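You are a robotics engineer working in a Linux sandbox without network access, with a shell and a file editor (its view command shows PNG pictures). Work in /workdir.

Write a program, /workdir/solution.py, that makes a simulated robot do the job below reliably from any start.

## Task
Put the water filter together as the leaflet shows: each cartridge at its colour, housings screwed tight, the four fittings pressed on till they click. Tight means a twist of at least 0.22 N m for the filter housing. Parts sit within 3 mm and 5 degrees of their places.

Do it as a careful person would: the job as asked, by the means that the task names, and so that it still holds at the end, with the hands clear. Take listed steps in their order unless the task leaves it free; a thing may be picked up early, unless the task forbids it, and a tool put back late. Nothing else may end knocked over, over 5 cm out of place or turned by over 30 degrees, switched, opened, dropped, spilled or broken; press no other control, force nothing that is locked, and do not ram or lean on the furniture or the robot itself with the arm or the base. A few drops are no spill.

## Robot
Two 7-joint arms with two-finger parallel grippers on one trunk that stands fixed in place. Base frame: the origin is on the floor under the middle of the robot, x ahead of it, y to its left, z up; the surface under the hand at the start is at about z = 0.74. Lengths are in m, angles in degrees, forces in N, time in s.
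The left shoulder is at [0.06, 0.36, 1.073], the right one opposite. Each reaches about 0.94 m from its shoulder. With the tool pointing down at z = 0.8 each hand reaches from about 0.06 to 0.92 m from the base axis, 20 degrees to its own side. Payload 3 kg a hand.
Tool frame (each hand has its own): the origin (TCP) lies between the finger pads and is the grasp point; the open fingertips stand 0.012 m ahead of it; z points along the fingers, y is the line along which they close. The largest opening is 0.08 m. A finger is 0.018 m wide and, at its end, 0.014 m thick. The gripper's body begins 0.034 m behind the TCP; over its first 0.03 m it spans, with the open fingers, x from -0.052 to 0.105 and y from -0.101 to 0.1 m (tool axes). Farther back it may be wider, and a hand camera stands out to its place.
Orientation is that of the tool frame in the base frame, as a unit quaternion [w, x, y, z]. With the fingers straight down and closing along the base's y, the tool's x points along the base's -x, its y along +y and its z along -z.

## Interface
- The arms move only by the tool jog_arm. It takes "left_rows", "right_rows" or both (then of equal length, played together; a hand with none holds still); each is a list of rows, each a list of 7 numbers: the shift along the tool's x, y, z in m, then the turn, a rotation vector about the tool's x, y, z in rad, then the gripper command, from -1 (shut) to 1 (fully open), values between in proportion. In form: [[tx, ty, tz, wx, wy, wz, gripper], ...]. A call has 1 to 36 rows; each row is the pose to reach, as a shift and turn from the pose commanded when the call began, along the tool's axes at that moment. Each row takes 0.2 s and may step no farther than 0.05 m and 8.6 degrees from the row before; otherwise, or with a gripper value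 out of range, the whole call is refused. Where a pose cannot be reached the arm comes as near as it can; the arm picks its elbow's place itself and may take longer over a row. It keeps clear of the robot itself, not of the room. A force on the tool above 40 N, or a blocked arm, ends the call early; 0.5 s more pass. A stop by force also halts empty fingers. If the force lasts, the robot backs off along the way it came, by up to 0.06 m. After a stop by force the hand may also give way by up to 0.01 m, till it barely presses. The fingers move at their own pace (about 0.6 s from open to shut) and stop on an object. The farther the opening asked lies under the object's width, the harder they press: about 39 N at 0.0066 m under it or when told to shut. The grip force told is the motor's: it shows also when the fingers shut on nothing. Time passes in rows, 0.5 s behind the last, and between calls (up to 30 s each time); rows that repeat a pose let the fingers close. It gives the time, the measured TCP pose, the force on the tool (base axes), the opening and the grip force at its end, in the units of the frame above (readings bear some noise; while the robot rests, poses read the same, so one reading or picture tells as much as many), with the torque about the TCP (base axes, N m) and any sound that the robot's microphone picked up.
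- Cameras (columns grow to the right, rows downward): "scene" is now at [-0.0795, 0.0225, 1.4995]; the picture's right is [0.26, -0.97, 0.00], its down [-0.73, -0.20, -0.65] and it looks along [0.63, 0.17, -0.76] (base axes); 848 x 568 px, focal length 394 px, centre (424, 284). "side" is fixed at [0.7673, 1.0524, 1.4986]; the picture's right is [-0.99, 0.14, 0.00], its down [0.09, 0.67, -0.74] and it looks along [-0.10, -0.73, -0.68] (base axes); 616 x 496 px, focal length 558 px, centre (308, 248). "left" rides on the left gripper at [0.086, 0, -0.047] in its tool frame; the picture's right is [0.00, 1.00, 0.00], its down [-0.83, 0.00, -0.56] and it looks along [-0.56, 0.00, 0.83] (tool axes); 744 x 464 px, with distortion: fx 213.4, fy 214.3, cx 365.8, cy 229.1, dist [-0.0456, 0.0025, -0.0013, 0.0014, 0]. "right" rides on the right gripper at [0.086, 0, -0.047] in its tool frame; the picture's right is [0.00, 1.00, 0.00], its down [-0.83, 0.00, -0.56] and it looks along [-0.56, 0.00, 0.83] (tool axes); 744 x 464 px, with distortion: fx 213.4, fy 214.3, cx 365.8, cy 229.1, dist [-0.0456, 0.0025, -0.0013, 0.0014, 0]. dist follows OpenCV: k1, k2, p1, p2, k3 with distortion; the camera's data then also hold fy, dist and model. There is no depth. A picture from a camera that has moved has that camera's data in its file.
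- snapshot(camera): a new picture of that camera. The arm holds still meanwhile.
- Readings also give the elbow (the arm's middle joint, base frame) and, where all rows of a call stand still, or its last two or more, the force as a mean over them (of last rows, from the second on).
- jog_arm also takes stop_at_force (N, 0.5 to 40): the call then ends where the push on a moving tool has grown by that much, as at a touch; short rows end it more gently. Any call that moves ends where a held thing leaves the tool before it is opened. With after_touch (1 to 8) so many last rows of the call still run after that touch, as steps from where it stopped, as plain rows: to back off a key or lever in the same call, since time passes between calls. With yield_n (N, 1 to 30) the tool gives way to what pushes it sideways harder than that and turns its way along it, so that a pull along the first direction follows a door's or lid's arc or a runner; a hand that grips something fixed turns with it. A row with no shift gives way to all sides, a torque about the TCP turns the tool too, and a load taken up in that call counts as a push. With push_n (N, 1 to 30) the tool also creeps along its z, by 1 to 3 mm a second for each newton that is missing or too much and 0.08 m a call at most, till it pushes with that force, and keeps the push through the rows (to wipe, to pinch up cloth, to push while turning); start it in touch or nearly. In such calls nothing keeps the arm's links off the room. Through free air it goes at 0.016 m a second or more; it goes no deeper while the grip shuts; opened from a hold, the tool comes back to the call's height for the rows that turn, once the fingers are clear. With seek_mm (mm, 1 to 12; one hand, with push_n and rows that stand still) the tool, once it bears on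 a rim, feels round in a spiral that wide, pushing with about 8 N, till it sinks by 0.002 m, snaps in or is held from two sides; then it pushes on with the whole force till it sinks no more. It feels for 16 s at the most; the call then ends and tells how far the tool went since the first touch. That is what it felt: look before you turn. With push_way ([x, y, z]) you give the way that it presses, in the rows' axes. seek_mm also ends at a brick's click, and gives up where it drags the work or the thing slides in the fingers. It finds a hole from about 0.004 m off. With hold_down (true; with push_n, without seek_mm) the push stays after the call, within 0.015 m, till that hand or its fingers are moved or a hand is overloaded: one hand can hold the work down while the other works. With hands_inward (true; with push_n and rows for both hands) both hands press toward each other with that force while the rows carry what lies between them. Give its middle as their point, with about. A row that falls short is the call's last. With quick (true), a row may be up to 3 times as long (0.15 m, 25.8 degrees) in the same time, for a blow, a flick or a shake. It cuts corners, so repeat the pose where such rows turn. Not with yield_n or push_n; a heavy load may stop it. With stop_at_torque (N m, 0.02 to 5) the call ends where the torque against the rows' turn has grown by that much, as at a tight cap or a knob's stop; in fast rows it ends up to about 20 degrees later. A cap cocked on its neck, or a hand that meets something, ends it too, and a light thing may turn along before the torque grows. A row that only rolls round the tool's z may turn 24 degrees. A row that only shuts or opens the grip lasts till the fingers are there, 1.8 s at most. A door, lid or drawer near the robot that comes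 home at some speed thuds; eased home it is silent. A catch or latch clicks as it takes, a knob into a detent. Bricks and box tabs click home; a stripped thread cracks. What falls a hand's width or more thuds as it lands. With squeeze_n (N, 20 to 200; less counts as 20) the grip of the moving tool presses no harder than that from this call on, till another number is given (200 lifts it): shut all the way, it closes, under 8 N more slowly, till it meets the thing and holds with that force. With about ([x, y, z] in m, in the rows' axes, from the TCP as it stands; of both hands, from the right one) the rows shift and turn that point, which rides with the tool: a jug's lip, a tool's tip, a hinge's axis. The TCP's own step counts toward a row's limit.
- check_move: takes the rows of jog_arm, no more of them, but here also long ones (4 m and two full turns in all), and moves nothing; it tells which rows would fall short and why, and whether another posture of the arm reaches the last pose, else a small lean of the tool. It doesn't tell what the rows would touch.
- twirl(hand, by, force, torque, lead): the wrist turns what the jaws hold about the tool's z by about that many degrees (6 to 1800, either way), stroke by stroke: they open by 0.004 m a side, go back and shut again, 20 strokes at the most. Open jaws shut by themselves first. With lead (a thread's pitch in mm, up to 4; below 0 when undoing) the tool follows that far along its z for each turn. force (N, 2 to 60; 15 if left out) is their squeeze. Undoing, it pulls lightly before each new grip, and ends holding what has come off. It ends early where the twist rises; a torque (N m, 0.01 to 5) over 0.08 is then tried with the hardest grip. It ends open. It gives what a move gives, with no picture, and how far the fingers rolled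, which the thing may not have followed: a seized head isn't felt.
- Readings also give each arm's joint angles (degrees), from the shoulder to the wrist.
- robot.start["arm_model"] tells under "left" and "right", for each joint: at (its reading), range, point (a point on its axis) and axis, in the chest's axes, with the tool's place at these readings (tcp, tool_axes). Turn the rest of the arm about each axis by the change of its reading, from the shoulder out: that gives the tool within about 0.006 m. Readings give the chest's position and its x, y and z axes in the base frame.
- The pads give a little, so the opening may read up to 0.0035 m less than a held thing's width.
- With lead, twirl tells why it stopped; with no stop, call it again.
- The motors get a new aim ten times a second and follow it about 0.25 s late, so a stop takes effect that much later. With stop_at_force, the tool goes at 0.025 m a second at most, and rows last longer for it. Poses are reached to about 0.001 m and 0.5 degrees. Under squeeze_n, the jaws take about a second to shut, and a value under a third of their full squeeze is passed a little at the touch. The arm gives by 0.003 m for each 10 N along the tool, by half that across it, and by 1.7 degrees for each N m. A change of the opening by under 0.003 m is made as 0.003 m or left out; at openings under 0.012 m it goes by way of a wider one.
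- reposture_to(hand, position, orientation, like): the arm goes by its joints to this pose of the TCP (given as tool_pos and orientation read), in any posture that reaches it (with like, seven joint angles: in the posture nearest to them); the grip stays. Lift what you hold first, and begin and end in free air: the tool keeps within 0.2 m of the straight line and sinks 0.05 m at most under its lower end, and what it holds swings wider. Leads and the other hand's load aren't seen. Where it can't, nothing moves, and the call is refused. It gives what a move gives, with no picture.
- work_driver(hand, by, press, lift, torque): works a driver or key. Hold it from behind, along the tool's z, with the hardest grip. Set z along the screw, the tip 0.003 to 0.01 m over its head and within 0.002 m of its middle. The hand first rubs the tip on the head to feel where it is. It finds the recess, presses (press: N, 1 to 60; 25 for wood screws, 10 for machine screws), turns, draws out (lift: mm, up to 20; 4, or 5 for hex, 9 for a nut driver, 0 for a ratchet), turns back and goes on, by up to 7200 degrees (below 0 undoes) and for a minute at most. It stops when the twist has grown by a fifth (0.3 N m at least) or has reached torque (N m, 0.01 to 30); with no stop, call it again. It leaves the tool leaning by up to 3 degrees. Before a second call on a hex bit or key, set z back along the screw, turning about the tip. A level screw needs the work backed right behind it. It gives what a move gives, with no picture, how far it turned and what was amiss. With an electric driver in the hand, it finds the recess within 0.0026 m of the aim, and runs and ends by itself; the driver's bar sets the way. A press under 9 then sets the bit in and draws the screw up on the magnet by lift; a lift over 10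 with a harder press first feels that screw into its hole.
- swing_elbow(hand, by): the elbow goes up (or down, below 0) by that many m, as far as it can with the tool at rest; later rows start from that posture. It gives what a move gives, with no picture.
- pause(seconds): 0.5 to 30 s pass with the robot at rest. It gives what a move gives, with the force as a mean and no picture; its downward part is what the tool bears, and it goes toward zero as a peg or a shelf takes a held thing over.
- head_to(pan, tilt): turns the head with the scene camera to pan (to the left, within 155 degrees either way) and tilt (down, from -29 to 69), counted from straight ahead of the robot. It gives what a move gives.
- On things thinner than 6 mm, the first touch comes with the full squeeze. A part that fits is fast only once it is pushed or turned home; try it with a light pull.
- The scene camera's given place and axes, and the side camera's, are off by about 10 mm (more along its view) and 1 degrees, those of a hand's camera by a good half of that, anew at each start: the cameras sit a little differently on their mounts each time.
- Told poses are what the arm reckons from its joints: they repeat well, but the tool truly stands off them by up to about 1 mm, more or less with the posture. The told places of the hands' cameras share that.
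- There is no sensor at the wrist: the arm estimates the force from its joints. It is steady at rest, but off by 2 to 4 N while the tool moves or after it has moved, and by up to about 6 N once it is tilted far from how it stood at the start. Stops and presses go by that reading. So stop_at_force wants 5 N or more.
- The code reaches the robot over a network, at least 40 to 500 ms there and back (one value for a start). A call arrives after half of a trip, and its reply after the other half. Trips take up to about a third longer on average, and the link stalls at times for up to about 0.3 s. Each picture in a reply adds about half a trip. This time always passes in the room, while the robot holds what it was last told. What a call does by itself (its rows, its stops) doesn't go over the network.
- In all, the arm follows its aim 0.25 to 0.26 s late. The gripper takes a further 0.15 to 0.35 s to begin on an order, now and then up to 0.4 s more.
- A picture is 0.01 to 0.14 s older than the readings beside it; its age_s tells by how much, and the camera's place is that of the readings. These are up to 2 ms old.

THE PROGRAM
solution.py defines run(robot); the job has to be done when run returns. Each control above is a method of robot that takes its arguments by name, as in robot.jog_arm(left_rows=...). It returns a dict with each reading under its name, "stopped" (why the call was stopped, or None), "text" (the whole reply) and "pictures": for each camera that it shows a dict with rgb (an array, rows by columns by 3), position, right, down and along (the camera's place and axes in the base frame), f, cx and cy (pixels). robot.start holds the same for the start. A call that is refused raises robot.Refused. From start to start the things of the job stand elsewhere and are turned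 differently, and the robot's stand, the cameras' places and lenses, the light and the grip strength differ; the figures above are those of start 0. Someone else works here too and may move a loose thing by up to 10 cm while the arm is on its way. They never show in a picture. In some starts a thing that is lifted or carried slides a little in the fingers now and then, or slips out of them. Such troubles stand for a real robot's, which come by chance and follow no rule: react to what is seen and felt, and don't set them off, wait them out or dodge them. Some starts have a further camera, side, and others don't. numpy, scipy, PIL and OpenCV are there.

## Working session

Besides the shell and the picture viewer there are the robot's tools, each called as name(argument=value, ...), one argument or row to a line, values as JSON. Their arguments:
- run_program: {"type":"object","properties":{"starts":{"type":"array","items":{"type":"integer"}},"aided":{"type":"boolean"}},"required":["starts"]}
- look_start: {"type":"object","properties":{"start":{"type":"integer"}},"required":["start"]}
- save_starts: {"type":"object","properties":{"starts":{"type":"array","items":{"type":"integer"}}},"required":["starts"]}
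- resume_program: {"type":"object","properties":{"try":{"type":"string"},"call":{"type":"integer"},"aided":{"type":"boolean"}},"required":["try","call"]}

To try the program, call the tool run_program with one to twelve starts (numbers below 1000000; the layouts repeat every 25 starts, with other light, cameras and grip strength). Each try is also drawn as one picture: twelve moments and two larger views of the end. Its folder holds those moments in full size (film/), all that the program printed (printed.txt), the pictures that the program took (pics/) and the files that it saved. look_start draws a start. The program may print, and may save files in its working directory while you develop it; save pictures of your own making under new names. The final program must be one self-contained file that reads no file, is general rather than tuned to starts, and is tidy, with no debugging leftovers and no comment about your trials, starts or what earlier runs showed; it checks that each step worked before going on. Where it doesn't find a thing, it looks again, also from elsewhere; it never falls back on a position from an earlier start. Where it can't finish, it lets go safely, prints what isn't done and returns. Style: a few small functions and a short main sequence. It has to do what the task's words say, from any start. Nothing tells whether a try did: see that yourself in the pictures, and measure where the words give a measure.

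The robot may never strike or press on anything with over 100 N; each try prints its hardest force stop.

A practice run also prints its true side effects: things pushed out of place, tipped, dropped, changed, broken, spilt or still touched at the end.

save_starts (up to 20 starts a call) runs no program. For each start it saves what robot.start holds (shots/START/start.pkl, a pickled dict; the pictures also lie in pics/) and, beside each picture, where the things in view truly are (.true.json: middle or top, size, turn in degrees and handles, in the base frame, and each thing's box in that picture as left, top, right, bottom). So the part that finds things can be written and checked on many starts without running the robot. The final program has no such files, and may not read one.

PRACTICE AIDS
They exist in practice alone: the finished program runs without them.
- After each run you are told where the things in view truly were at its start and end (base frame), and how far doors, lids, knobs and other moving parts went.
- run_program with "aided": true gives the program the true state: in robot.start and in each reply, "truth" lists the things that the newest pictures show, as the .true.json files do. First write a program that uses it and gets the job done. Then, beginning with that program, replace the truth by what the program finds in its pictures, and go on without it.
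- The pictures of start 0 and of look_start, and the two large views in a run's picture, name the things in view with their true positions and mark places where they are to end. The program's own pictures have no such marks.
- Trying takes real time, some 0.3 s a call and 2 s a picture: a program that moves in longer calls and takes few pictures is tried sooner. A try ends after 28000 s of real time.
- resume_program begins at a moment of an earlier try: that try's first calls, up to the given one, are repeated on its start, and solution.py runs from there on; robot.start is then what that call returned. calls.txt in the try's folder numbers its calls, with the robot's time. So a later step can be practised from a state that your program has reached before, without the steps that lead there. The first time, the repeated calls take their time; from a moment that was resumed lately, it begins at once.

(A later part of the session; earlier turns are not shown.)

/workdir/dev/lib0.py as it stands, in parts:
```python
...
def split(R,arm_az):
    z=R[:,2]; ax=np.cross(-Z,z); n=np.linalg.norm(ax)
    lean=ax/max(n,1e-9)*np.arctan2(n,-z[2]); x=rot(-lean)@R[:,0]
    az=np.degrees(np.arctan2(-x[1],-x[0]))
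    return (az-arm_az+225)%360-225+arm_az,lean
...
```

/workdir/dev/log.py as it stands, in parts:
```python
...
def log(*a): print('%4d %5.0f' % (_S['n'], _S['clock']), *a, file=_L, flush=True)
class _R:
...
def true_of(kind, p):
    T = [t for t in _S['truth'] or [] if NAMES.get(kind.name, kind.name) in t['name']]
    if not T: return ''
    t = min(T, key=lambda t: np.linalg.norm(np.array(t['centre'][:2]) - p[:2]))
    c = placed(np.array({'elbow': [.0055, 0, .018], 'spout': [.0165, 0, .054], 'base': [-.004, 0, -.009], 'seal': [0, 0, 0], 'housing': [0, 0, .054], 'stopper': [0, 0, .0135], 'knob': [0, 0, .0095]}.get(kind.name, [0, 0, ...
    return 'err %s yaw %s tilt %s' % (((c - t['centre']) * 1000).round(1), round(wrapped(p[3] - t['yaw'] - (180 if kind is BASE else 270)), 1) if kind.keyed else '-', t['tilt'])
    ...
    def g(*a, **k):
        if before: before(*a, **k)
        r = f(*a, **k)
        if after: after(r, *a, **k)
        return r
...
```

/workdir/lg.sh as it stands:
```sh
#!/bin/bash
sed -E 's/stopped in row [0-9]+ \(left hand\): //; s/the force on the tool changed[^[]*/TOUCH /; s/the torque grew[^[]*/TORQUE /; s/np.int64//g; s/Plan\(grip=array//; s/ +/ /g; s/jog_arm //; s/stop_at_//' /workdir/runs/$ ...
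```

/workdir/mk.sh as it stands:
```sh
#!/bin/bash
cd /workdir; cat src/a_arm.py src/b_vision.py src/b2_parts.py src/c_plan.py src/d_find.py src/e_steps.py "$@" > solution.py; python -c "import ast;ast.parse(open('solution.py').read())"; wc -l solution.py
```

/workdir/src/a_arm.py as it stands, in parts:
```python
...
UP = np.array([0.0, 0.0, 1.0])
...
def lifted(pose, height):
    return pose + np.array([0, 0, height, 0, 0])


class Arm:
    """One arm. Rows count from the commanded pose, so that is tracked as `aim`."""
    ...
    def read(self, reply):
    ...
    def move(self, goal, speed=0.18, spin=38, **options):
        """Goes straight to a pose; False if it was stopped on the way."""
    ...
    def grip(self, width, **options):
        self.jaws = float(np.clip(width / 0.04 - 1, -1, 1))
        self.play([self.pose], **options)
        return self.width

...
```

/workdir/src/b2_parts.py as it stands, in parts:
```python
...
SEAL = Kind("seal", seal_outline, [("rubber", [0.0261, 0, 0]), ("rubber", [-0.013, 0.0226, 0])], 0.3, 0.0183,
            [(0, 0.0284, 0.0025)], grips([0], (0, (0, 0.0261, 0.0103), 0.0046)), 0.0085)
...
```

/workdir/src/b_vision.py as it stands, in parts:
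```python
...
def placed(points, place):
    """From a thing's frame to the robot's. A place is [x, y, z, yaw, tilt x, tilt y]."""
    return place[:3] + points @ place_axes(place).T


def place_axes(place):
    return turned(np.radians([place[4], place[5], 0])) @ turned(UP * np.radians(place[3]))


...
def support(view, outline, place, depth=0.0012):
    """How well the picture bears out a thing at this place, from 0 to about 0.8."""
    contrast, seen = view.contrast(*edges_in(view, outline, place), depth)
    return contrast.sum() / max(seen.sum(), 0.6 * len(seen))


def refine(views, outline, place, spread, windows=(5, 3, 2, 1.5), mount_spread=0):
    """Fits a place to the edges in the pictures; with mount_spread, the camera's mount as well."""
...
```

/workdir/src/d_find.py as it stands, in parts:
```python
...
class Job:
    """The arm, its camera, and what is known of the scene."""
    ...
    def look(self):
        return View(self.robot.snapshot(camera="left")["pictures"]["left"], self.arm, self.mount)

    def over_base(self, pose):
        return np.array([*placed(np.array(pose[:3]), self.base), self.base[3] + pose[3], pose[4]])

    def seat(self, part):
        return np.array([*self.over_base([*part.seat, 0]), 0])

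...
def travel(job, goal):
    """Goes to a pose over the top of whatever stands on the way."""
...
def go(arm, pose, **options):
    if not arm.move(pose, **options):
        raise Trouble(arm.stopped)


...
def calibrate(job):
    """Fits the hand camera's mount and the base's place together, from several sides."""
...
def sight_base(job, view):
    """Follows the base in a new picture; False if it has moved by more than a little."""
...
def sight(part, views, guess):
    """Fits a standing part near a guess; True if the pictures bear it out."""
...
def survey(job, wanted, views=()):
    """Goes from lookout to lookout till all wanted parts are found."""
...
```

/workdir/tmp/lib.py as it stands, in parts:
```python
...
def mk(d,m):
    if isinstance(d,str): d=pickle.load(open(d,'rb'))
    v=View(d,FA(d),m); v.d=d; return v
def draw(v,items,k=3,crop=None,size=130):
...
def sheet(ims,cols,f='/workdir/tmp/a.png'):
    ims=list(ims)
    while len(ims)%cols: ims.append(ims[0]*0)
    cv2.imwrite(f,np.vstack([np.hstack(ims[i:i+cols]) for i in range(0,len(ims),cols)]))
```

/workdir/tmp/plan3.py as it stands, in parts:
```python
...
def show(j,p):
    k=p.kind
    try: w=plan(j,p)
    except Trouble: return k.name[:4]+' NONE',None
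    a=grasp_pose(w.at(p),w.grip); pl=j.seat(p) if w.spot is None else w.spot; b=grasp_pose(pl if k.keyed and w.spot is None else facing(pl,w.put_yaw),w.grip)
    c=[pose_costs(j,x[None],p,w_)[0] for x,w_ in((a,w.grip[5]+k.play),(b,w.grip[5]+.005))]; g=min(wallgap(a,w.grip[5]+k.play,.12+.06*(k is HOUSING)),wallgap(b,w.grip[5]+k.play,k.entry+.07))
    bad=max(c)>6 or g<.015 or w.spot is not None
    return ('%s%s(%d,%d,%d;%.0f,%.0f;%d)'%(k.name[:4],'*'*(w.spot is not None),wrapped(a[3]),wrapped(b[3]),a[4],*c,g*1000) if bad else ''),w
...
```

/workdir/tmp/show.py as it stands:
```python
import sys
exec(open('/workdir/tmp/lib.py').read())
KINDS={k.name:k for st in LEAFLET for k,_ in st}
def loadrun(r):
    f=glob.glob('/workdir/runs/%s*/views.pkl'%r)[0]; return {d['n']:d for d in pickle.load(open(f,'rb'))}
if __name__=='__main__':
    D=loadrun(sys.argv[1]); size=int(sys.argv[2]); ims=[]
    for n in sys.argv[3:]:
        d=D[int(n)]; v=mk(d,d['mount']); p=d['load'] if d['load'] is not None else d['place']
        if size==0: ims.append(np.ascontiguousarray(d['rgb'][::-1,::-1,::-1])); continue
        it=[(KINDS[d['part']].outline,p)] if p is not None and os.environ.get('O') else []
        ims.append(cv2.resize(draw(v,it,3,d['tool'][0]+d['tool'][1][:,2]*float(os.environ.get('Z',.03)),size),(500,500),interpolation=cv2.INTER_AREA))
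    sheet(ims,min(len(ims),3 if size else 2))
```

View /workdir/tmp/a.png

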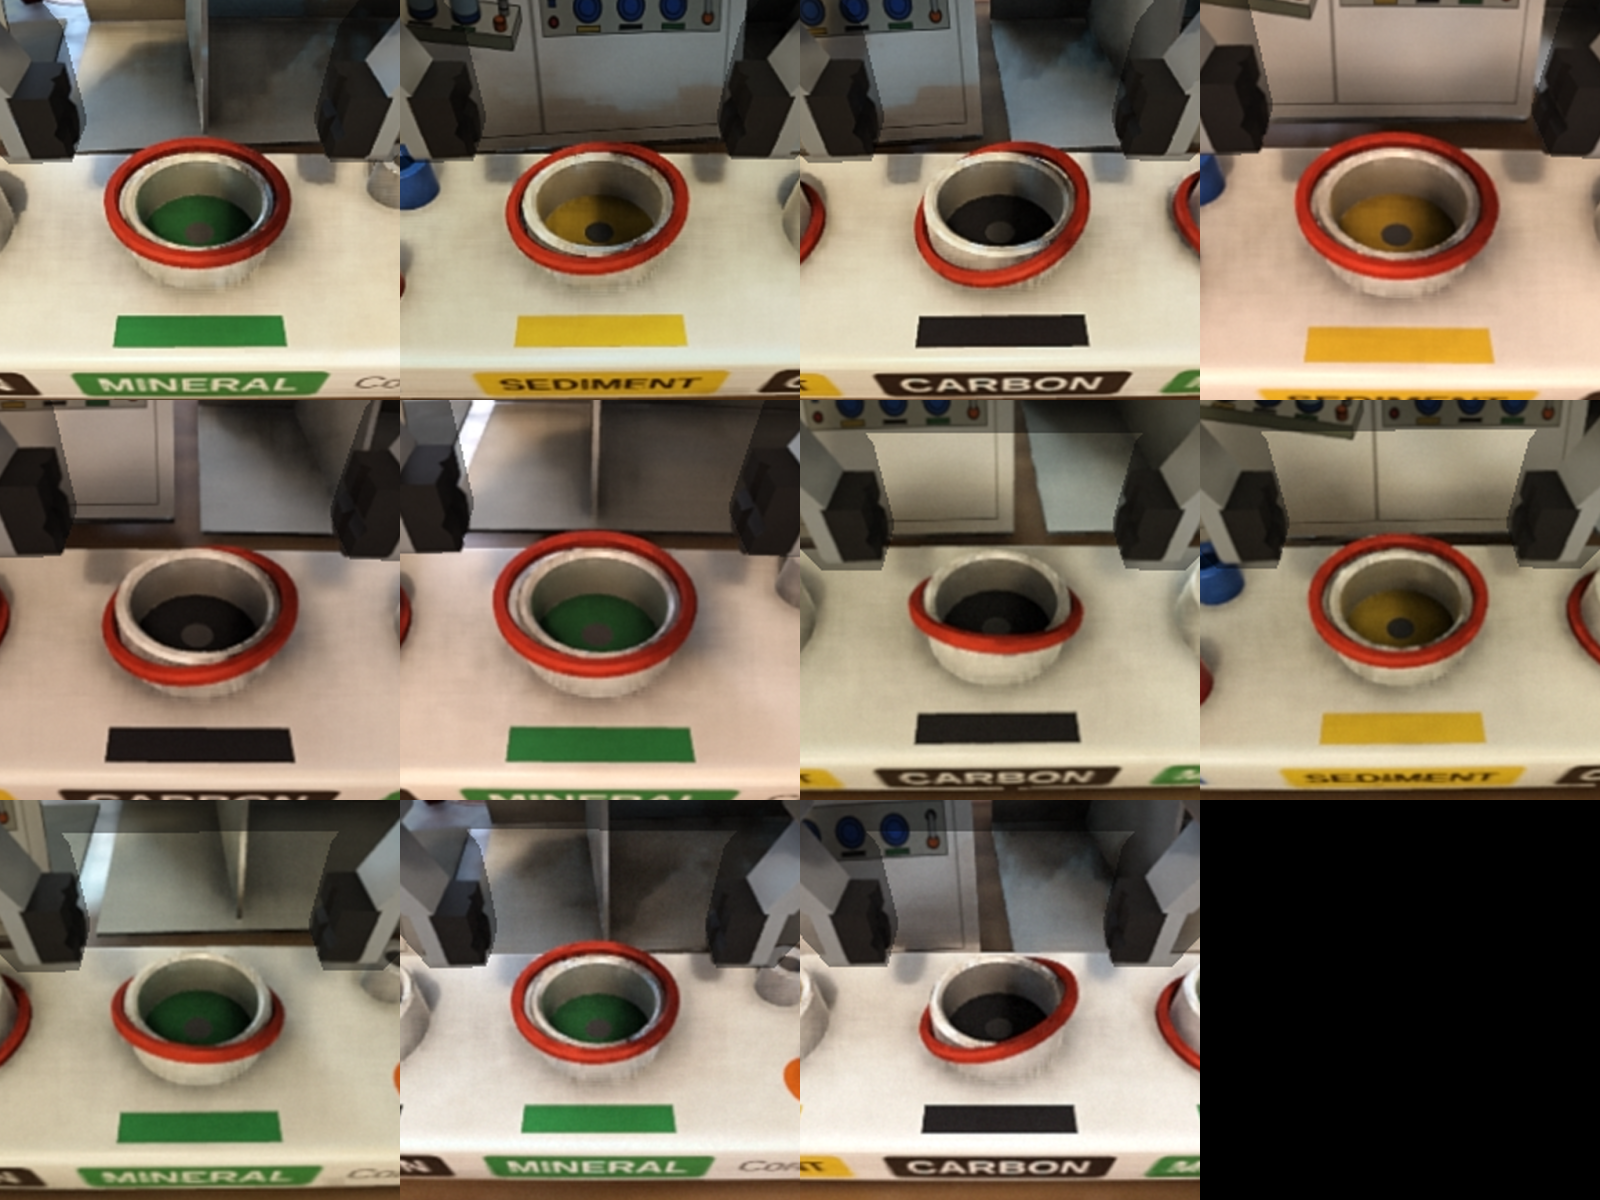

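```bash
cd /workdir; python - <<'E'
import json
T=json.load(open('/workdir/shots/3/pics/000_scene.true.json')) if False else None
import glob,pickle
D=pickle.load(open(glob.glob('runs/025_start4/views.pkl')[0],'rb'))
seen=set()
for d in D[:8]:
    for t in d['truth']:
        if t['name'] not in seen: seen.add(t['name']); print({k:v for k,v in t.items() if k not in('box',)})
E
cat > dev/x1.py <<'E'

def _run(robot):
    other = Arm(robot, "right")
    other.move(lifted(other.pose, 0.08))
    other.move(np.array([0.35, -0.4, 1.15, 0, 0]))
    job = Job(robot); arm = job.arm
    survey(job, job.parts, calibrate(job))
    for part, w in zip(job.steps[0], (0.054, 0.050, 0.044)):
        _S['part'] = part
        az = job.base[3] - 90
        pose = np.array([*part.place[:2], part.place[2] + 0.0103, az, 0])
        arm.jaws = 0.07 / 0.04 - 1
        travel(job, lifted(pose, 0.045)); v = job.look(); sight(part, [v], part.place)
        pose[:2] = part.place[:2]
        go(arm, lifted(pose, 0.01)); arm.move(lifted(pose, -0.001), speed=0.02, stop_at_force=6)
        log('down', arm.position, arm.force)
        arm.grip(w); log('grip', w, arm.width, _S['last']['left_finger_force']); job.look()
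        go(arm, lifted(pose, 0.03), speed=0.03); v = job.look()
        p = refine([v], seal_outline, np.r_[arm.position - .0103 * UP, 0, 0, 0], [.004, .004, .004, 0, 8, 8], (10, 6, 4, 2, 1.5, 1.5))
        log('held', (p[:3] - arm.position) @ arm.axes, p[4:], support(v, seal_outline, p), arm.width)
        home = job.over_base([*part.seat[:2], 0.002, -90, 0]); off = arm.position - p[:3]
        go(arm, home + np.r_[off, 0, 0] + [0, 0, .025, 0, 0]); v = job.look(); sight_base(job, v)
        home = job.over_base([*part.seat[:2], 0.002, -90, 0]) + np.r_[off, 0, 0]
        for h in np.arange(0.018, -0.002, -0.002):
            arm.move(lifted(home, h), speed=0.01, stop_at_force=25)
            log('h %.3f' % h, ((arm.position - home[:3]) * 1000).round(1), arm.force, arm.width)
            if abs(h - .01) < 1e-4: job.look()
        job.look(); arm.grip(0.064); go(arm, lifted(home, 0.03)); v = job.look()
        log(true_of(SEAL, job.seat(part)))
E
./mk.sh dev/log.py dev/x1.py
```

```text
{'name': 'filter base', 'centre': [0.655, 0.279, 0.765], 'size': [0.37, 0.096, 0.05], 'yaw': -134.0, 'tilt': 0, 'foot_top_z': [0.74, 0.79]}
{'name': 'housing seal', 'centre': [0.595, 0.393, 0.758], 'size': [0.057, 0.057, 0.004], 'yaw': -141.0, 'tilt': 0, 'foot_top_z': [0.756, 0.761]}
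{'name': 'sediment cartridge', 'centre': [0.856, 0.453, 0.785], 'size': [0.038, 0.038, 0.09], 'yaw': -137.0, 'tilt': 0, 'foot_top_z': [0.74, 0.83]}
{'name': 'carbon cartridge', 'centre': [0.936, 0.608, 0.785], 'size': [0.038, 0.038, 0.09], 'yaw': -128.0, 'tilt': 0, 'foot_top_z': [0.74, 0.83]}
{'name': 'mineral cartridge', 'centre': [0.878, 0.513, 0.785], 'size': [0.038, 0.038, 0.09], 'yaw': -124.0, 'tilt': 0, 'foot_top_z': [0.74, 0.83]}
{'name': 'filter housing', 'centre': [0.496, 0.091, 0.794], 'size': [0.057, 0.057, 0.108], 'yaw': -142.0, 'tilt': 0, 'foot_top_z': [0.74, 0.848]}
{'name': 'spout', 'centre': [0.826, 0.679, 0.801], 'size': [0.019, 0.053, 0.106], 'yaw': -137.0, 'tilt': 3, 'foot_top_z': [0.747, 0.855]}
{'name': 'tap knob', 'centre': [0.719, 0.552, 0.758], 'size': [0.025, 0.025, 0.019], 'yaw': -137.0, 'tilt': 0, 'foot_top_z': [0.748, 0.767]}
{'name': 'inlet elbow', 'centre': [0.791, 0.628, 0.766], 'size': [0.018, 0.029, 0.036], 'yaw': -137.0, 'tilt': 0, 'foot_top_z': [0.749, 0.784]}
{'name': 'drain stopper', 'centre': [0.755, 0.586, 0.762], 'size': [0.018, 0.018, 0.026], 'yaw': -137.0, 'tilt': 0, 'foot_top_z': [0.748, 0.775]}
{'name': 'seal board', 'centre': [0.534, 0.342, 0.749], 'size': [0.23, 0.07, 0.018], 'yaw': -140.0, 'tilt': 0, 'foot_top_z': [0.74, 0.758]}
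{'name': 'fittings board', 'centre': [0.777, 0.607, 0.751], 'size': [0.22, 0.064, 0.022], 'yaw': -137.0, 'tilt': 0, 'foot_top_z': [0.74, 0.762]}
{'name': 'feeder leaflet', 'centre': [0.651, -0.015, 0.873], 'size': [0.42, 0.193, 0.265], 'yaw': 45.0, 'tilt': 0, 'foot_top_z': [0.74, 1.005]}
{'name': 'water filter leaflet', 'centre': [0.963, 0.293, 0.873], 'size': [0.42, 0.193, 0.265], 'yaw': -133.0, 'tilt': 0, 'foot_top_z': [0.74, 1.005]}
1049 solution.py
```

run_program(
  starts=[14],
  aided=true,
)

```text
start 14: the program ran to its end; ended at 67 s after 52 calls; force stops 0; side effects: none; picture: runs/026_start14/film.png
truly, at the start (base frame, m): filter base middle [0.683, 0.292, 0.765], turned -137.0 degrees; housing seal middle [0.608, 0.384, 0.758], turned -152.0 degrees; sediment cartridge middle [0.82, 0.483, 0.785], turned -128.0 degrees; housing seal middle [0.537, 0.346, 0.758], turned -152.0 degrees; carbon cartridge middle [0.927, 0.619, 0.785], turned -145.0 degrees; housing seal middle [0.467, 0.308, 0.758], turned -152.0 degrees; mineral cartridge middle [0.951, 0.495, 0.785], turned -137.0 degrees; filter housing middle [0.49, 0.023, 0.794], turned -136.0 degrees; filter housing middle [0.386, 0.175, 0.794], turned -117.0 degrees; filter housing middle [0.375, 0.062, 0.794], turned -123.0 degrees; spout middle [0.825, 0.671, 0.801], turned -136.0 degrees; tap knob middle [0.719, 0.544, 0.758], turned -136.0 degrees; inlet elbow middle [0.791, 0.62, 0.766], turned -136.0 degrees; drain stopper middle [0.755, 0.578, 0.762], turned -136.0 degrees; feeder leaflet middle [0.651, -0.015, 0.873], turned 45.0 degrees; seal board middle [0.537, 0.346, 0.749], turned -152.0 degrees
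truly, at the end (base frame, m): filter base middle [0.683, 0.292, 0.765], turned -137.0 degrees; housing seal middle [0.606, 0.387, 0.758], turned -149.0 degrees; sediment cartridge middle [0.82, 0.483, 0.785], turned -128.0 degrees; housing seal middle [0.538, 0.346, 0.758], turned -148.0 degrees; carbon cartridge middle [0.927, 0.619, 0.785], turned -145.0 degrees; housing seal middle [0.47, 0.301, 0.758], turned -145.0 degrees; mineral cartridge middle [0.951, 0.495, 0.785], turned -137.0 degrees; filter housing middle [0.49, 0.023, 0.794], turned -136.0 degrees; filter housing middle [0.386, 0.175, 0.794], turned -117.0 degrees; filter housing middle [0.375, 0.062, 0.794], turned -123.0 degrees; spout middle [0.825, 0.671, 0.801], turned -136.0 degrees; tap knob middle [0.719, 0.544, 0.758], turned -136.0 degrees; inlet elbow middle [0.791, 0.62, 0.766], turned -136.0 degrees; drain stopper middle [0.755, 0.578, 0.762], turned -136.0 degrees; seal board middle [0.538, 0.346, 0.749], turned -148.0 degrees; fittings board middle [0.777, 0.599, 0.751], turned -136.0 degrees
^^^^^^^
  File "solution.py", line 640, in go
    raise Trouble(arm.stopped)
<run_path>.Trouble: stopped in row 3 (left hand): the held thing left the tool; the commanded pose is now the measured one

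fitted 0
```

```bash
cd /workdir; ./lg.sh 026 140 | sed -n '/^ *1[89] /,$p' | head -80
```

```text
(no output)
```

```bash
cd /workdir; ./lg.sh 026 140 | grep -v sight | head -40; python - <<'E'
exec(open('/workdir/tmp/show.py').read().split("if __name__")[0])
D=loadrun('026'); ns=[n for n in D if n>18]; print(ns)
sheet([cv2.resize(draw(mk(D[n],D[n]['mount']),[],3,D[n]['tool'][0]-.01*UP,280),(400,400),interpolation=cv2.INTER_AREA) for n in ns],4)
E
```

```text
 11 20 calibrated [ 0.0023 0.0035 -0.0057 0.0025 -0.0018 0.0057] [ 0.6851 0.2947 0.774 43.3947 0. 0. ] err [-0.8 -0.1 0. ] yaw 0.4 tilt 0 [n
 22 38 down [0.4664 0.3076 0.7674] [0.3 0.2 1.6]
 23 39 grip 0.054 0.0542 0.3
 26 41 held [-0. -0. 0.0103] [0. 0.] 0.019765606 0.054
 28 44 base True [ 0.6854 0.2946 0.774 43.3877] sup 0.63 err [-0.5 -0.1 0. ] yaw 0.4 tilt 0
 29 45 h 0.018 [-0.3 0.3 18.4] [0. 0.1 1.4] 0.054
 30 47 h 0.016 [ 0.1 -0.1 16.2] [ 0.7 -0.5 1.2] 0.054
 31 48 h 0.014 [-0.3 0.1 14.5] [ 0.2 -0.1 1. ] 0.054
 32 49 h 0.012 [ 0. 0.2 11.8] [ 0.7 -0.9 2.1] 0.054
 33 50 h 0.010 [ 0.2 -0.8 9.6] [ 0.4 -0.3 3. ] 0.054
 35 51 h 0.008 [0. 0. 8.9] [-0.1 -0.8 2.7] 0.054
 36 52 h 0.006 [ 0. -0.2 5.2] [0. 0.1 0.9] 0.054
 37 53 h 0.004 [0.2 0.4 4.4] [ 0.2 -1.3 1.3] 0.054
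 38 54 h 0.002 [ 0.2 -0.5 2. ] [ 0.8 -0.8 2.1] 0.054
 39 56 h 0.000 [0. 0.7 0.1] [-0.4 -1. 2.1] 0.054
 43 58 err [141.4 -28.9 18. ] yaw - tilt 0
 49 65 down [0.5369 0.3455 0.7672] [ 0.9 -0.2 2.2]
 50 66 grip 0.05 0.0506 18.0
 51 66 MOVED housing seal [0.47, 0.301, 0.758] -145.0 2 from [0.467, 0.308, 0.758]
 52 67 {} the held thing left the tool; the commanded pose [] [0.5371 0.3459 0.7797] [0.6, -0.2, 1.3] 0.049
 52 67 Traceback (most recent call last):
 File "solution.py", line 1017, in run
 try: _run(_R(robot))
 ~~~~^^^^^^^^^^^
 File "solution.py", line 1038, in _run
 go(arm, lifted(pose, 0.03), speed=0.03); v = job.look()
 ~~^^^^^^^^^^^^^^^^^^^^^^^^^^^^^^^^^^^^^
 File "solution.py", line 640, in go
 raise Trouble(arm.stopped)
<run_path>.Trouble: the held thing left the tool; the commanded pose is now the measured one

[20, 24, 26, 28, 34, 40, 43, 47, 51]
```

View /workdir/tmp/a.png

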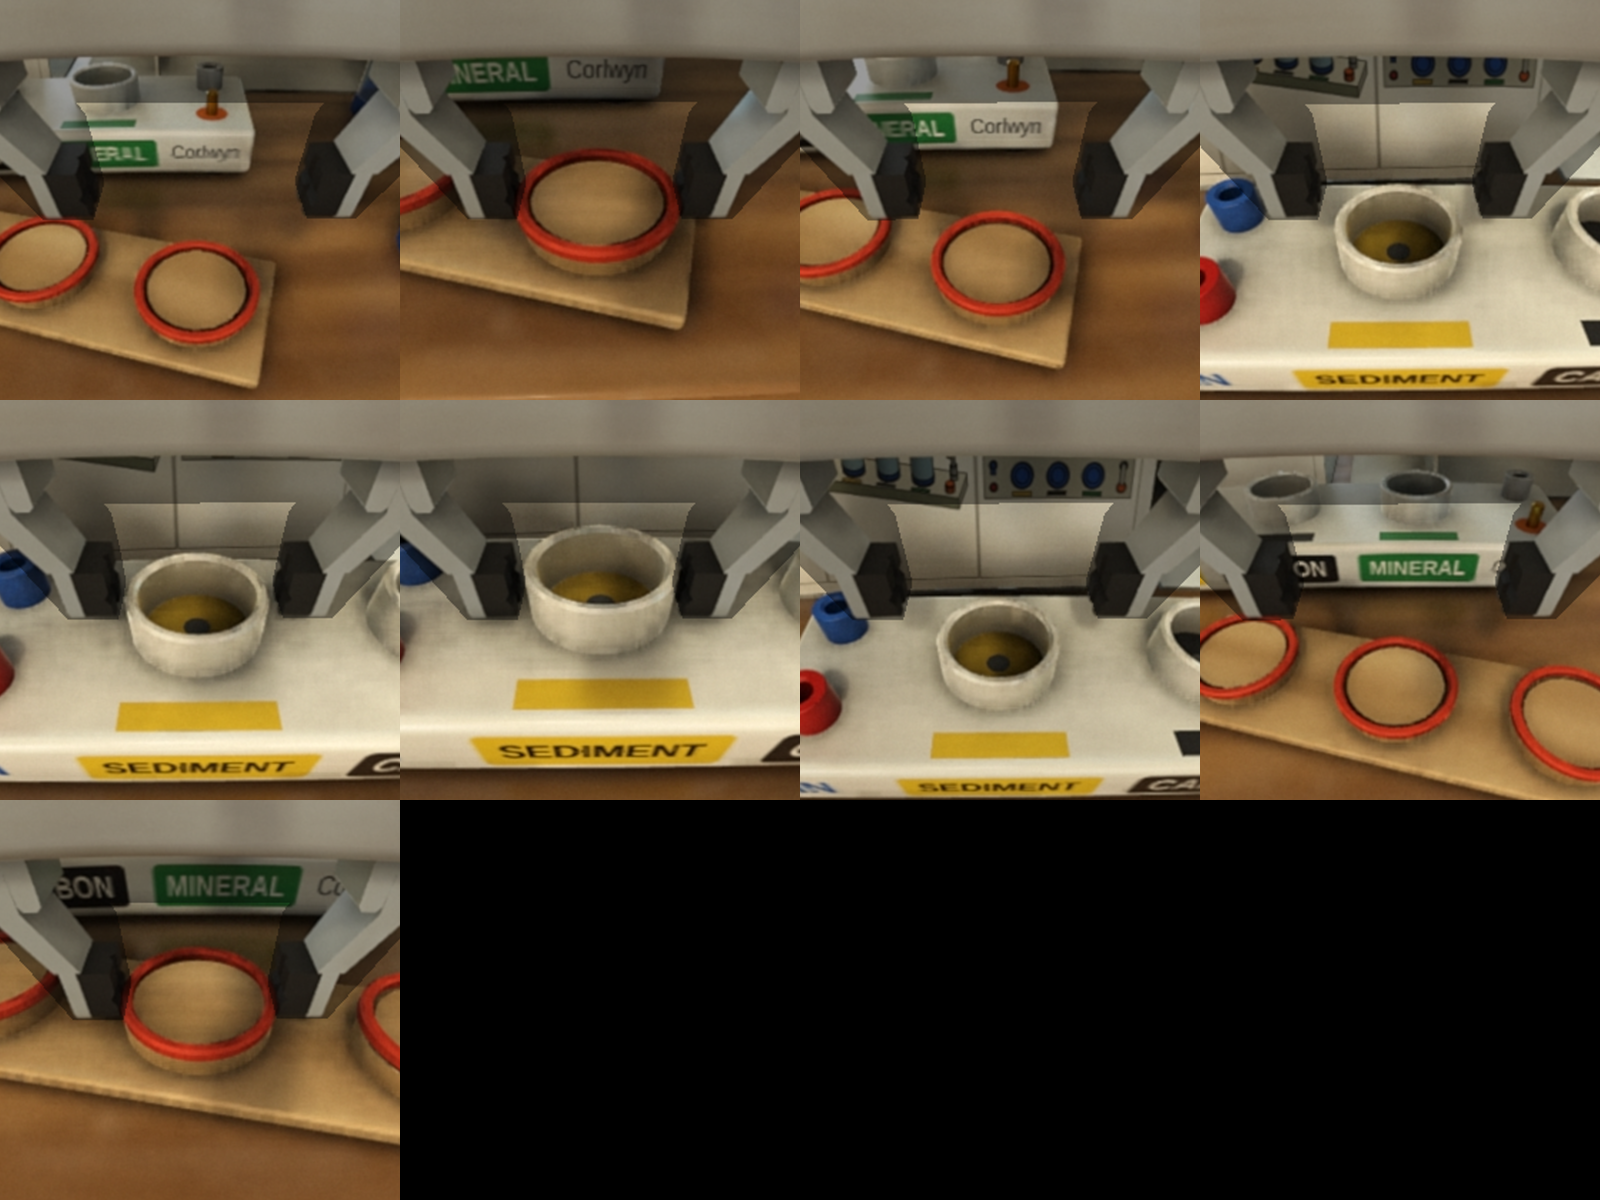

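```bash
cd /workdir; cat > dev/x1.py <<'E'

def _run(robot):
    other = Arm(robot, "right")
    other.move(lifted(other.pose, 0.08))
    other.move(np.array([0.35, -0.4, 1.15, 0, 0]))
    job = Job(robot); arm = job.arm
    survey(job, job.parts, calibrate(job))
    for part, w in zip(job.steps[0], (0.0555, 0.054, 0.052)):
      try:
        _S['part'] = part
        az = job.base[3] - 90
        pose = np.array([*part.place[:2], part.place[2] + 0.004, az, 0])
        arm.jaws = 0.07 / 0.04 - 1
        travel(job, lifted(pose, 0.045)); v = job.look(); sight(part, [v], part.place)
        pose[:2] = part.place[:2]
        go(arm, lifted(pose, 0.01)); arm.move(pose, speed=0.02, stop_at_force=6)
        log('down', arm.position, arm.force)
        arm.grip(w); log('grip', w, arm.width, _S['last']['left_finger_force']); job.look()
        go(arm, lifted(pose, 0.03), speed=0.03); v = job.look()
        p = refine([v], seal_outline, np.r_[arm.position - .004 * UP, 0, 0, 0], [.004, .004, .004, 0, 8, 8], (10, 6, 4, 2, 1.5, 1.5))
        log('held', (p[:3] - arm.position) @ arm.axes, p[4:], support(v, seal_outline, p), arm.width)
        home = job.over_base([*part.seat[:2], 0.002, -90, 0]); off = arm.position - p[:3]
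        go(arm, lifted(arm.pose, .02))
        go(arm, home + np.r_[off, 0, 0] + [0, 0, .03, 0, 0]); v = job.look(); sight_base(job, v)
        home = job.over_base([*part.seat[:2], 0.002, -90, 0]) + np.r_[off, 0, 0]
        for h in np.arange(0.016, 0.005, -0.002):
            arm.move(lifted(home, h), speed=0.01, stop_at_force=25)
            log('h %.3f' % h, ((arm.position - home[:3]) * 1000).round(1), arm.force, arm.width)
        job.look(); arm.grip(0.064); go(arm, lifted(home, 0.03)); v = job.look()
        log(true_of(SEAL, job.seat(part)))
      except Trouble as t: log(t)
E
./mk.sh dev/log.py dev/x1.py
cat > tmp/all.py <<'E'
exec(open('/workdir/tmp/show.py').read().split("if __name__")[0])
D=loadrun(sys.argv[1]); a,b=int(sys.argv[2]),int(sys.argv[3]); ns=[n for n in D if a<=n<=b]; print(ns); px=int(os.environ.get('PX',300))
sheet([cv2.resize(draw(mk(D[n],D[n]['mount']),[],2,D[n]['tool'][0]+float(os.environ.get('Z',.01))*D[n]['tool'][1][:,2],int(os.environ.get('S',280))),(px,px),interpolation=cv2.INTER_AREA) for n in ns],int(os.environ.get('C',5)))
E
```

```text
1051 solution.py
```

run_program(
  starts=[14],
  aided=true,
)

```text
start 14: the program ran to its end; ended at 89 s after 71 calls; force stops 0; side effects: wf board a is still touched; wf seal0 is still touched; picture: runs/027_start14/film.png
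truly, at the start (base frame, m): filter base middle [0.683, 0.292, 0.765], turned -137.0 degrees; housing seal middle [0.608, 0.384, 0.758], turned -152.0 degrees; sediment cartridge middle [0.82, 0.483, 0.785], turned -128.0 degrees; housing seal middle [0.537, 0.346, 0.758], turned -152.0 degrees; carbon cartridge middle [0.927, 0.619, 0.785], turned -145.0 degrees; housing seal middle [0.467, 0.308, 0.758], turned -152.0 degrees; mineral cartridge middle [0.951, 0.495, 0.785], turned -137.0 degrees; filter housing middle [0.49, 0.023, 0.794], turned -136.0 degrees; filter housing middle [0.386, 0.175, 0.794], turned -117.0 degrees; filter housing middle [0.375, 0.062, 0.794], turned -123.0 degrees; spout middle [0.825, 0.671, 0.801], turned -136.0 degrees; tap knob middle [0.719, 0.544, 0.758], turned -136.0 degrees; inlet elbow middle [0.791, 0.62, 0.766], turned -136.0 degrees; drain stopper middle [0.755, 0.578, 0.762], turned -136.0 degrees; feeder leaflet middle [0.651, -0.015, 0.873], turned 45.0 degrees; seal board middle [0.537, 0.346, 0.749], turned -152.0 degrees
truly, at the end (base frame, m): filter base middle [0.683, 0.292, 0.765], turned -137.0 degrees; housing seal middle [0.607, 0.385, 0.768], turned -148.0 degrees; sediment cartridge middle [0.82, 0.483, 0.785], turned -128.0 degrees; housing seal middle [0.537, 0.346, 0.764], turned -152.0 degrees; carbon cartridge middle [0.927, 0.619, 0.785], turned -145.0 degrees; housing seal middle [0.465, 0.306, 0.761], turned -149.0 degrees; mineral cartridge middle [0.951, 0.495, 0.785], turned -137.0 degrees; filter housing middle [0.49, 0.023, 0.794], turned -136.0 degrees; filter housing middle [0.386, 0.175, 0.794], turned -117.0 degrees; filter housing middle [0.375, 0.062, 0.794], turned -123.0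 degrees; spout middle [0.825, 0.671, 0.801], turned -136.0 degrees; tap knob middle [0.719, 0.544, 0.758], turned -136.0 degrees; inlet elbow middle [0.791, 0.62, 0.766], turned -136.0 degrees; drain stopper middle [0.755, 0.578, 0.762], turned -136.0 degrees; seal board middle [0.538, 0.345, 0.755], turned -150.0 degrees; fittings board middle [0.777, 0.599, 0.751], turned -136.0 degrees
fitted 0
```

```bash
cd /workdir; ./lg.sh 027 140 | grep -v sight | head -60; C=6 PX=260 python tmp/all.py 027 19 200
```

```text
 11 20 calibrated [ 0.0032 0.0025 -0.0062 -0.0004 -0.0051 0.0041] [ 0.6851 0.2945 0.774 43.375 0. 0. ] err [-0.8 -0.3 0. ] yaw 0.4 tilt 0 [n
 22 38 down [0.5366 0.3462 0.7623] [ 0.7 -0.2 1.4]
 23 39 grip 0.0555 0.0534 1.0
 26 41 held [-0. -0. 0.004] [0. 0.] -0.014562409 0.0563
 29 44 base True [ 0.6854 0.2953 0.774 43.4972] sup 0.59 err [-0.5 0.5 0. ] yaw 0.5 tilt 0
 30 47 h 0.016 [-0.3 -1. 16. ] [ 0.9 -0.2 1.5] 0.0563
 31 48 h 0.014 [-0.6 0.1 13.8] [ 0.1 -0.3 1.6] 0.0563
 32 49 h 0.012 [ 0.5 0.4 12.7] [ 0.3 -0.4 1.8] 0.0563
 33 50 h 0.010 [-0.3 -0.3 10.3] [1.3 0.2 2.5] 0.0563
 34 51 h 0.008 [0.7 0. 8. ] [ 1.4 -0.1 1. ] 0.0563
 35 52 h 0.006 [-0.4 -0.7 6.3] [ 0.3 -0.5 2.1] 0.0563
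 39 55 err [141.2 -28.1 18. ] yaw - tilt 0
 45 62 down [0.467 0.3078 0.7626] [0. 0. 1.5]
 46 64 grip 0.054 0.0542 0.9
 49 66 MOVED housing seal [0.467, 0.308, 0.782] -150.0 0 from [0.467, 0.308, 0.758]
 49 66 held [-0.0003 0.0008 0.0114] [-0.5479 -0.4675] 0.889786 0.054
 52 69 base True [ 0.6849 0.2956 0.774 43.4671] sup 0.56 err [-1. 0.8 0. ] yaw 0.5 tilt 0
 53 72 h 0.016 [ 0.2 -0.3 16.3] [-0.5 0. 2.1] 0.0539
 54 73 h 0.014 [ 0.3 -0.3 14. ] [-0.1 0.8 1.7] 0.0539
 55 74 h 0.012 [ 0.2 -0. 12.1] [0.9 0.4 1.9] 0.0539
 56 75 h 0.010 [-0.5 -0.2 9.8] [ 0.3 -0.5 1.2] 0.0539
 57 76 h 0.008 [-0.3 -0.2 8.7] [ 0.6 -0.6 1.8] 0.0539
 58 77 h 0.006 [-0.3 -0.3 6.1] [ 0.2 -1. 1.7] 0.0539
 62 80 err [ 79.9 -89.4 18. ] yaw - tilt 3
 68 86 down [0.6051 0.3857 0.7624] [-0.6 0.8 1.8]
 69 88 grip 0.052 0.0554 23.8
 71 89 {} the held thing left the tool; the commanded pose [] [0.6049 0.3862 0.773 ] [1.5, -0.5, 0.0] 0.0512
 71 89 the held thing left the tool; the commanded pose is now the measured one
[20, 24, 26, 29, 36, 39, 43, 47, 49, 52, 59, 62, 66, 70]
```

View /workdir/tmp/a.png

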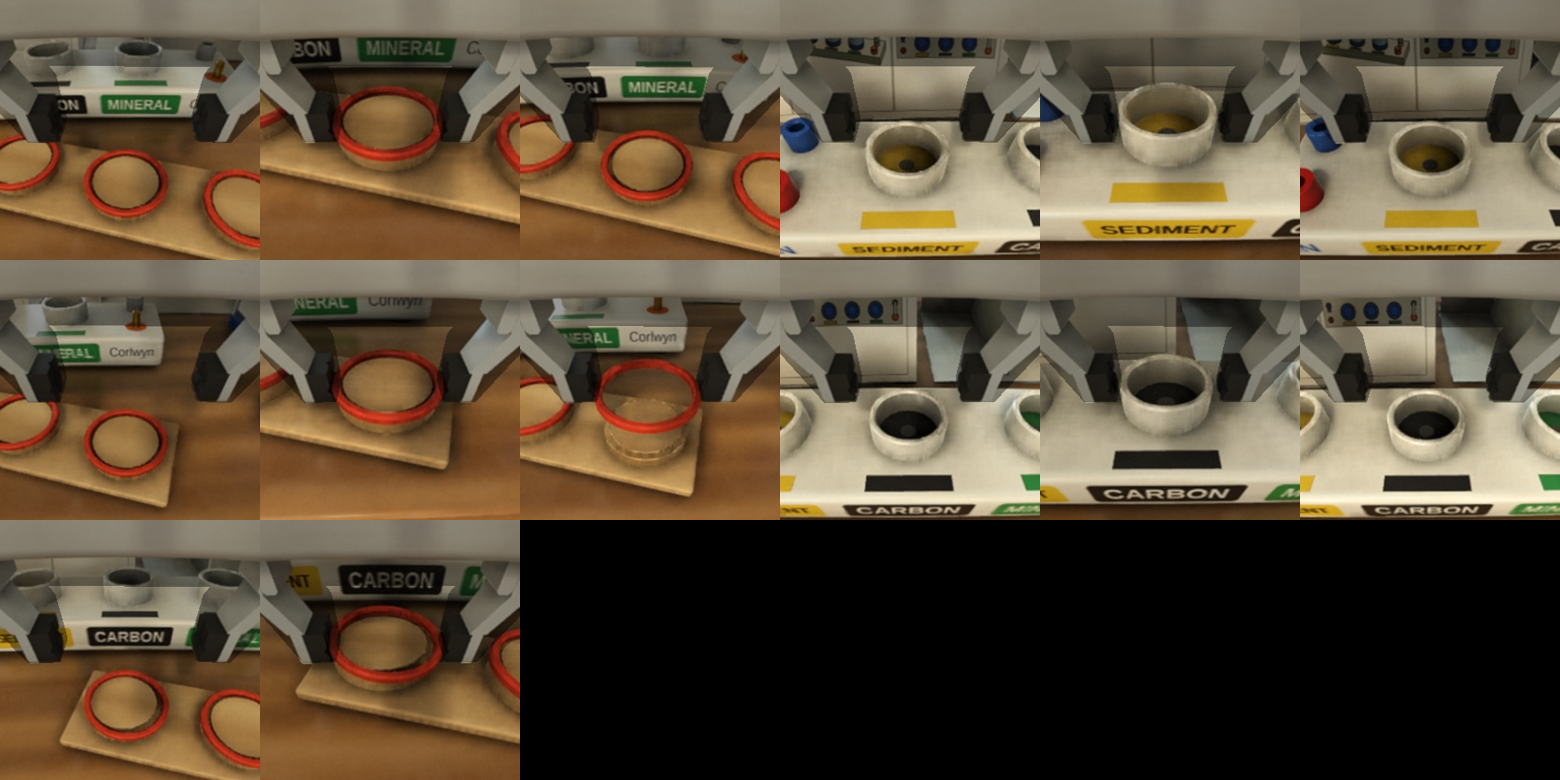

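```bash
cd /workdir; cat > tmp/state.py <<'E'
import pickle,glob,sys,numpy as np
D={d['n']:d for d in pickle.load(open(glob.glob('/workdir/runs/%s*/views.pkl'%sys.argv[1])[0],'rb'))}
d=D[max(n for n in D if n<=int(sys.argv[2]))]
print('MOUNT, BASE0 = np.array(%s), np.array(%s)'%(np.round(d['mount'],5).tolist(),np.round(d['base'],5).tolist()))
E
(echo; python tmp/state.py 025_start14 81; cat <<'E'
def ring(job, x):
    v = job.look(); g = np.r_[placed(np.array([x, 0, .012]), job.base), 0, 0, 0]
    t = min([t for t in _S['truth'] if t['name'] == 'housing seal'], key=lambda t: np.linalg.norm(t['centre'] - g[:3]))
    return t['centre'], t['tilt'], t['yaw']
def _run(robot):
    job = Job(robot); arm = job.arm; job.mount[:] = MOUNT; job.base = BASE0
    arm.jaws = arm.width / .04 - 1
    sight_base(job, job.look())
    pose = job.over_base([.088, 0, 0.0163, -90, 0])
    go(arm, lifted(pose, .02))
    for w in (.051, .051):
        arm.grip(w); log('w', arm.width)
    for h in np.arange(0.017, -0.012, -0.002):
        ok = arm.move(lifted(pose, h), speed=0.01)
        log('h %.3f' % h, ((arm.position - pose[:3]) @ place_axes(job.base) * 1000).round(1), arm.force, _S['last']['left_ft_torque'], arm.width, ring(job, .088))
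        if not ok: break
    go(arm, lifted(pose, 0.03)); log(ring(job, .088))
E
) > dev/x1.py; ./mk.sh dev/log.py dev/x1.py
```

```text
1039 solution.py
```

resume_program(
  try="025_start14",
  call=81,
  aided=true,
)

```text
start 14: the program ran to its end; ended at 135 s after 32 calls; force stops 1, the hardest at 45 N; side effects: none; picture: runs/028_start14/film.png
truly, at the start (base frame, m): filter base middle [0.683, 0.292, 0.765], turned -137.0 degrees; housing seal middle [0.608, 0.384, 0.758], turned -152.0 degrees; sediment cartridge middle [0.82, 0.483, 0.785], turned -128.0 degrees; housing seal middle [0.537, 0.346, 0.758], turned -152.0 degrees; carbon cartridge middle [0.927, 0.619, 0.785], turned -145.0 degrees; housing seal middle [0.467, 0.308, 0.758], turned -152.0 degrees; mineral cartridge middle [0.951, 0.495, 0.785], turned -137.0 degrees; filter housing middle [0.49, 0.023, 0.794], turned -136.0 degrees; filter housing middle [0.386, 0.175, 0.794], turned -117.0 degrees; filter housing middle [0.375, 0.062, 0.794], turned -123.0 degrees; spout middle [0.825, 0.671, 0.801], turned -136.0 degrees; tap knob middle [0.719, 0.544, 0.758], turned -136.0 degrees; inlet elbow middle [0.791, 0.62, 0.766], turned -136.0 degrees; drain stopper middle [0.755, 0.578, 0.762], turned -136.0 degrees; feeder leaflet middle [0.651, -0.015, 0.873], turned 45.0 degrees; seal board middle [0.537, 0.346, 0.749], turned -152.0 degrees
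truly, at the end (base frame, m): filter base middle [0.683, 0.292, 0.765], turned -137.0 degrees; housing seal middle [0.609, 0.384, 0.758], turned -151.0 degrees; sediment cartridge middle [0.82, 0.483, 0.785], turned -128.0 degrees; housing seal middle [0.75, 0.356, 0.776], turned -177.0 degrees; carbon cartridge middle [0.927, 0.619, 0.785], turned -145.0 degrees; housing seal middle [0.686, 0.294, 0.776], turned -172.0 degrees; mineral cartridge middle [0.951, 0.495, 0.785], turned -137.0 degrees; filter housing middle [0.49, 0.023, 0.794], turned -136.0 degrees; filter housing middle [0.386, 0.175, 0.794], turned -117.0 degrees; filter housing middle [0.375, 0.062, 0.794], turned -123.0 degrees; spout middle [0.825, 0.671, 0.801], turned -136.0 degrees; tap knob middle [0.719, 0.544, 0.758], turned -136.0 degrees; inlet elbow middle [0.791, 0.62, 0.766], turned -136.0 degrees; drain stopper middle [0.755, 0.578, 0.762], turned -136.0 degrees; water filter leaflet middle [0.961, 0.298, 0.873], turned -135.0 degrees; seal board middle [0.539, 0.345, 0.749], turned -150.0 degrees
fitted 0
```

```bash
cd /workdir; ./lg.sh 028 160 | grep -v sight | head -60; C=6 PX=260 S=220 python tmp/all.py 028 0 200
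```

```text
 1 0 base True [ 0.6861 0.2937 0.774 43.4725] sup 0.56 err [ 1.2 -1. 0. ] yaw 0.5 tilt 0
 3 115 w 0.0508
 4 116 w 0.0508
 6 117 h 0.017 [ 0.3 -0.1 16.5] [ 0.5 -0.1 1.8] [0.0, 0.05, 0.15] 0.0508 ([0.751, 0.355, 0.791], 1, -179.0)
 8 118 h 0.015 [-0.5 0. 15.1] [ 0.5 -0.1 2. ] [0.04, 0.02, 0.11] 0.0508 ([0.751, 0.355, 0.791], 1, -179.0)
 10 119 h 0.013 [-0.4 0. 14.6] [-0.9 0. 5.4] [0.02, 0.06, 0.11] 0.0508 ([0.751, 0.355, 0.79], 1, -179.0)
 12 121 h 0.011 [ 0. -0.1 14.4] [-3.3 -0.2 11.3] [0.0, 0.13, 0.09] 0.0509 ([0.751, 0.355, 0.79], 1, -178.0)
 14 122 h 0.009 [ 0.1 -0.2 14.3] [-6.7 -1.5 20.5] [-0.14, 0.42, 0.1] 0.0514 ([0.751, 0.355, 0.79], 2, -178.0)
 16 124 MOVED housing seal [0.75, 0.356, 0.779] -177.0 1 from [0.751, 0.355, 0.791]
 16 124 h 0.007 [ 0.8 -0.4 4.1] [-1.8 -0.8 15.4] [0.07, 0.1, 0.23] 0.0518 ([0.75, 0.356, 0.779], 1, -177.0)
 18 125 h 0.005 [ 0.3 -0.4 3.6] [-1.3 -0.8 12.5] [-0.01, 0.15, 0.18] 0.051 ([0.75, 0.356, 0.779], 1, -177.0)
 20 126 h 0.003 [ 0.3 -0.2 3.4] [ 1.5 -1. 12.7] [0.1, 0.06, 0.2] 0.051 ([0.75, 0.356, 0.779], 1, -177.0)
 22 128 h 0.001 [ 0.3 -0.2 2.9] [ 0.2 -0.7 15. ] [0.08, 0.04, 0.21] 0.051 ([0.75, 0.356, 0.779], 0, -177.0)
 24 129 h -0.001 [ 0.5 -0.4 0.5] [ 2.9 -0.7 18.7] [0.0, 0.13, -0.17] 0.051 ([0.75, 0.356, 0.776], 0, -177.0)
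 26 130 h -0.003 [ 0.5 -0.4 0.4] [-0.6 -0.2 24.1] [0.02, 0.18, 0.12] 0.051 ([0.75, 0.356, 0.776], 0, -177.0)
 28 132 h -0.005 [ 0.5 -0.4 0.4] [-1.3 -0.9 32.4] [-0.04, 0.27, 0.12] 0.051 ([0.75, 0.356, 0.776], 0, -177.0)
 29 134 {} the force on the tool passed its limit at 45 N ( [] [0.7519 0.3548 0.7907] [-2.0, -0.4, 6.5] 0.0508
 30 134 h -0.007 [ 1.7 -0.9 0.4] [-2. -0.4 6.5] [-0.04, 0.12, 0.07] 0.0508 ([0.75, 0.356, 0.776], 0, -177.0)
 32 135 ([0.75, 0.356, 0.776], 0, -177.0)
[1, 6, 8, 10, 12, 14, 16, 18, 20, 22, 24, 26, 28, 30, 32]
```

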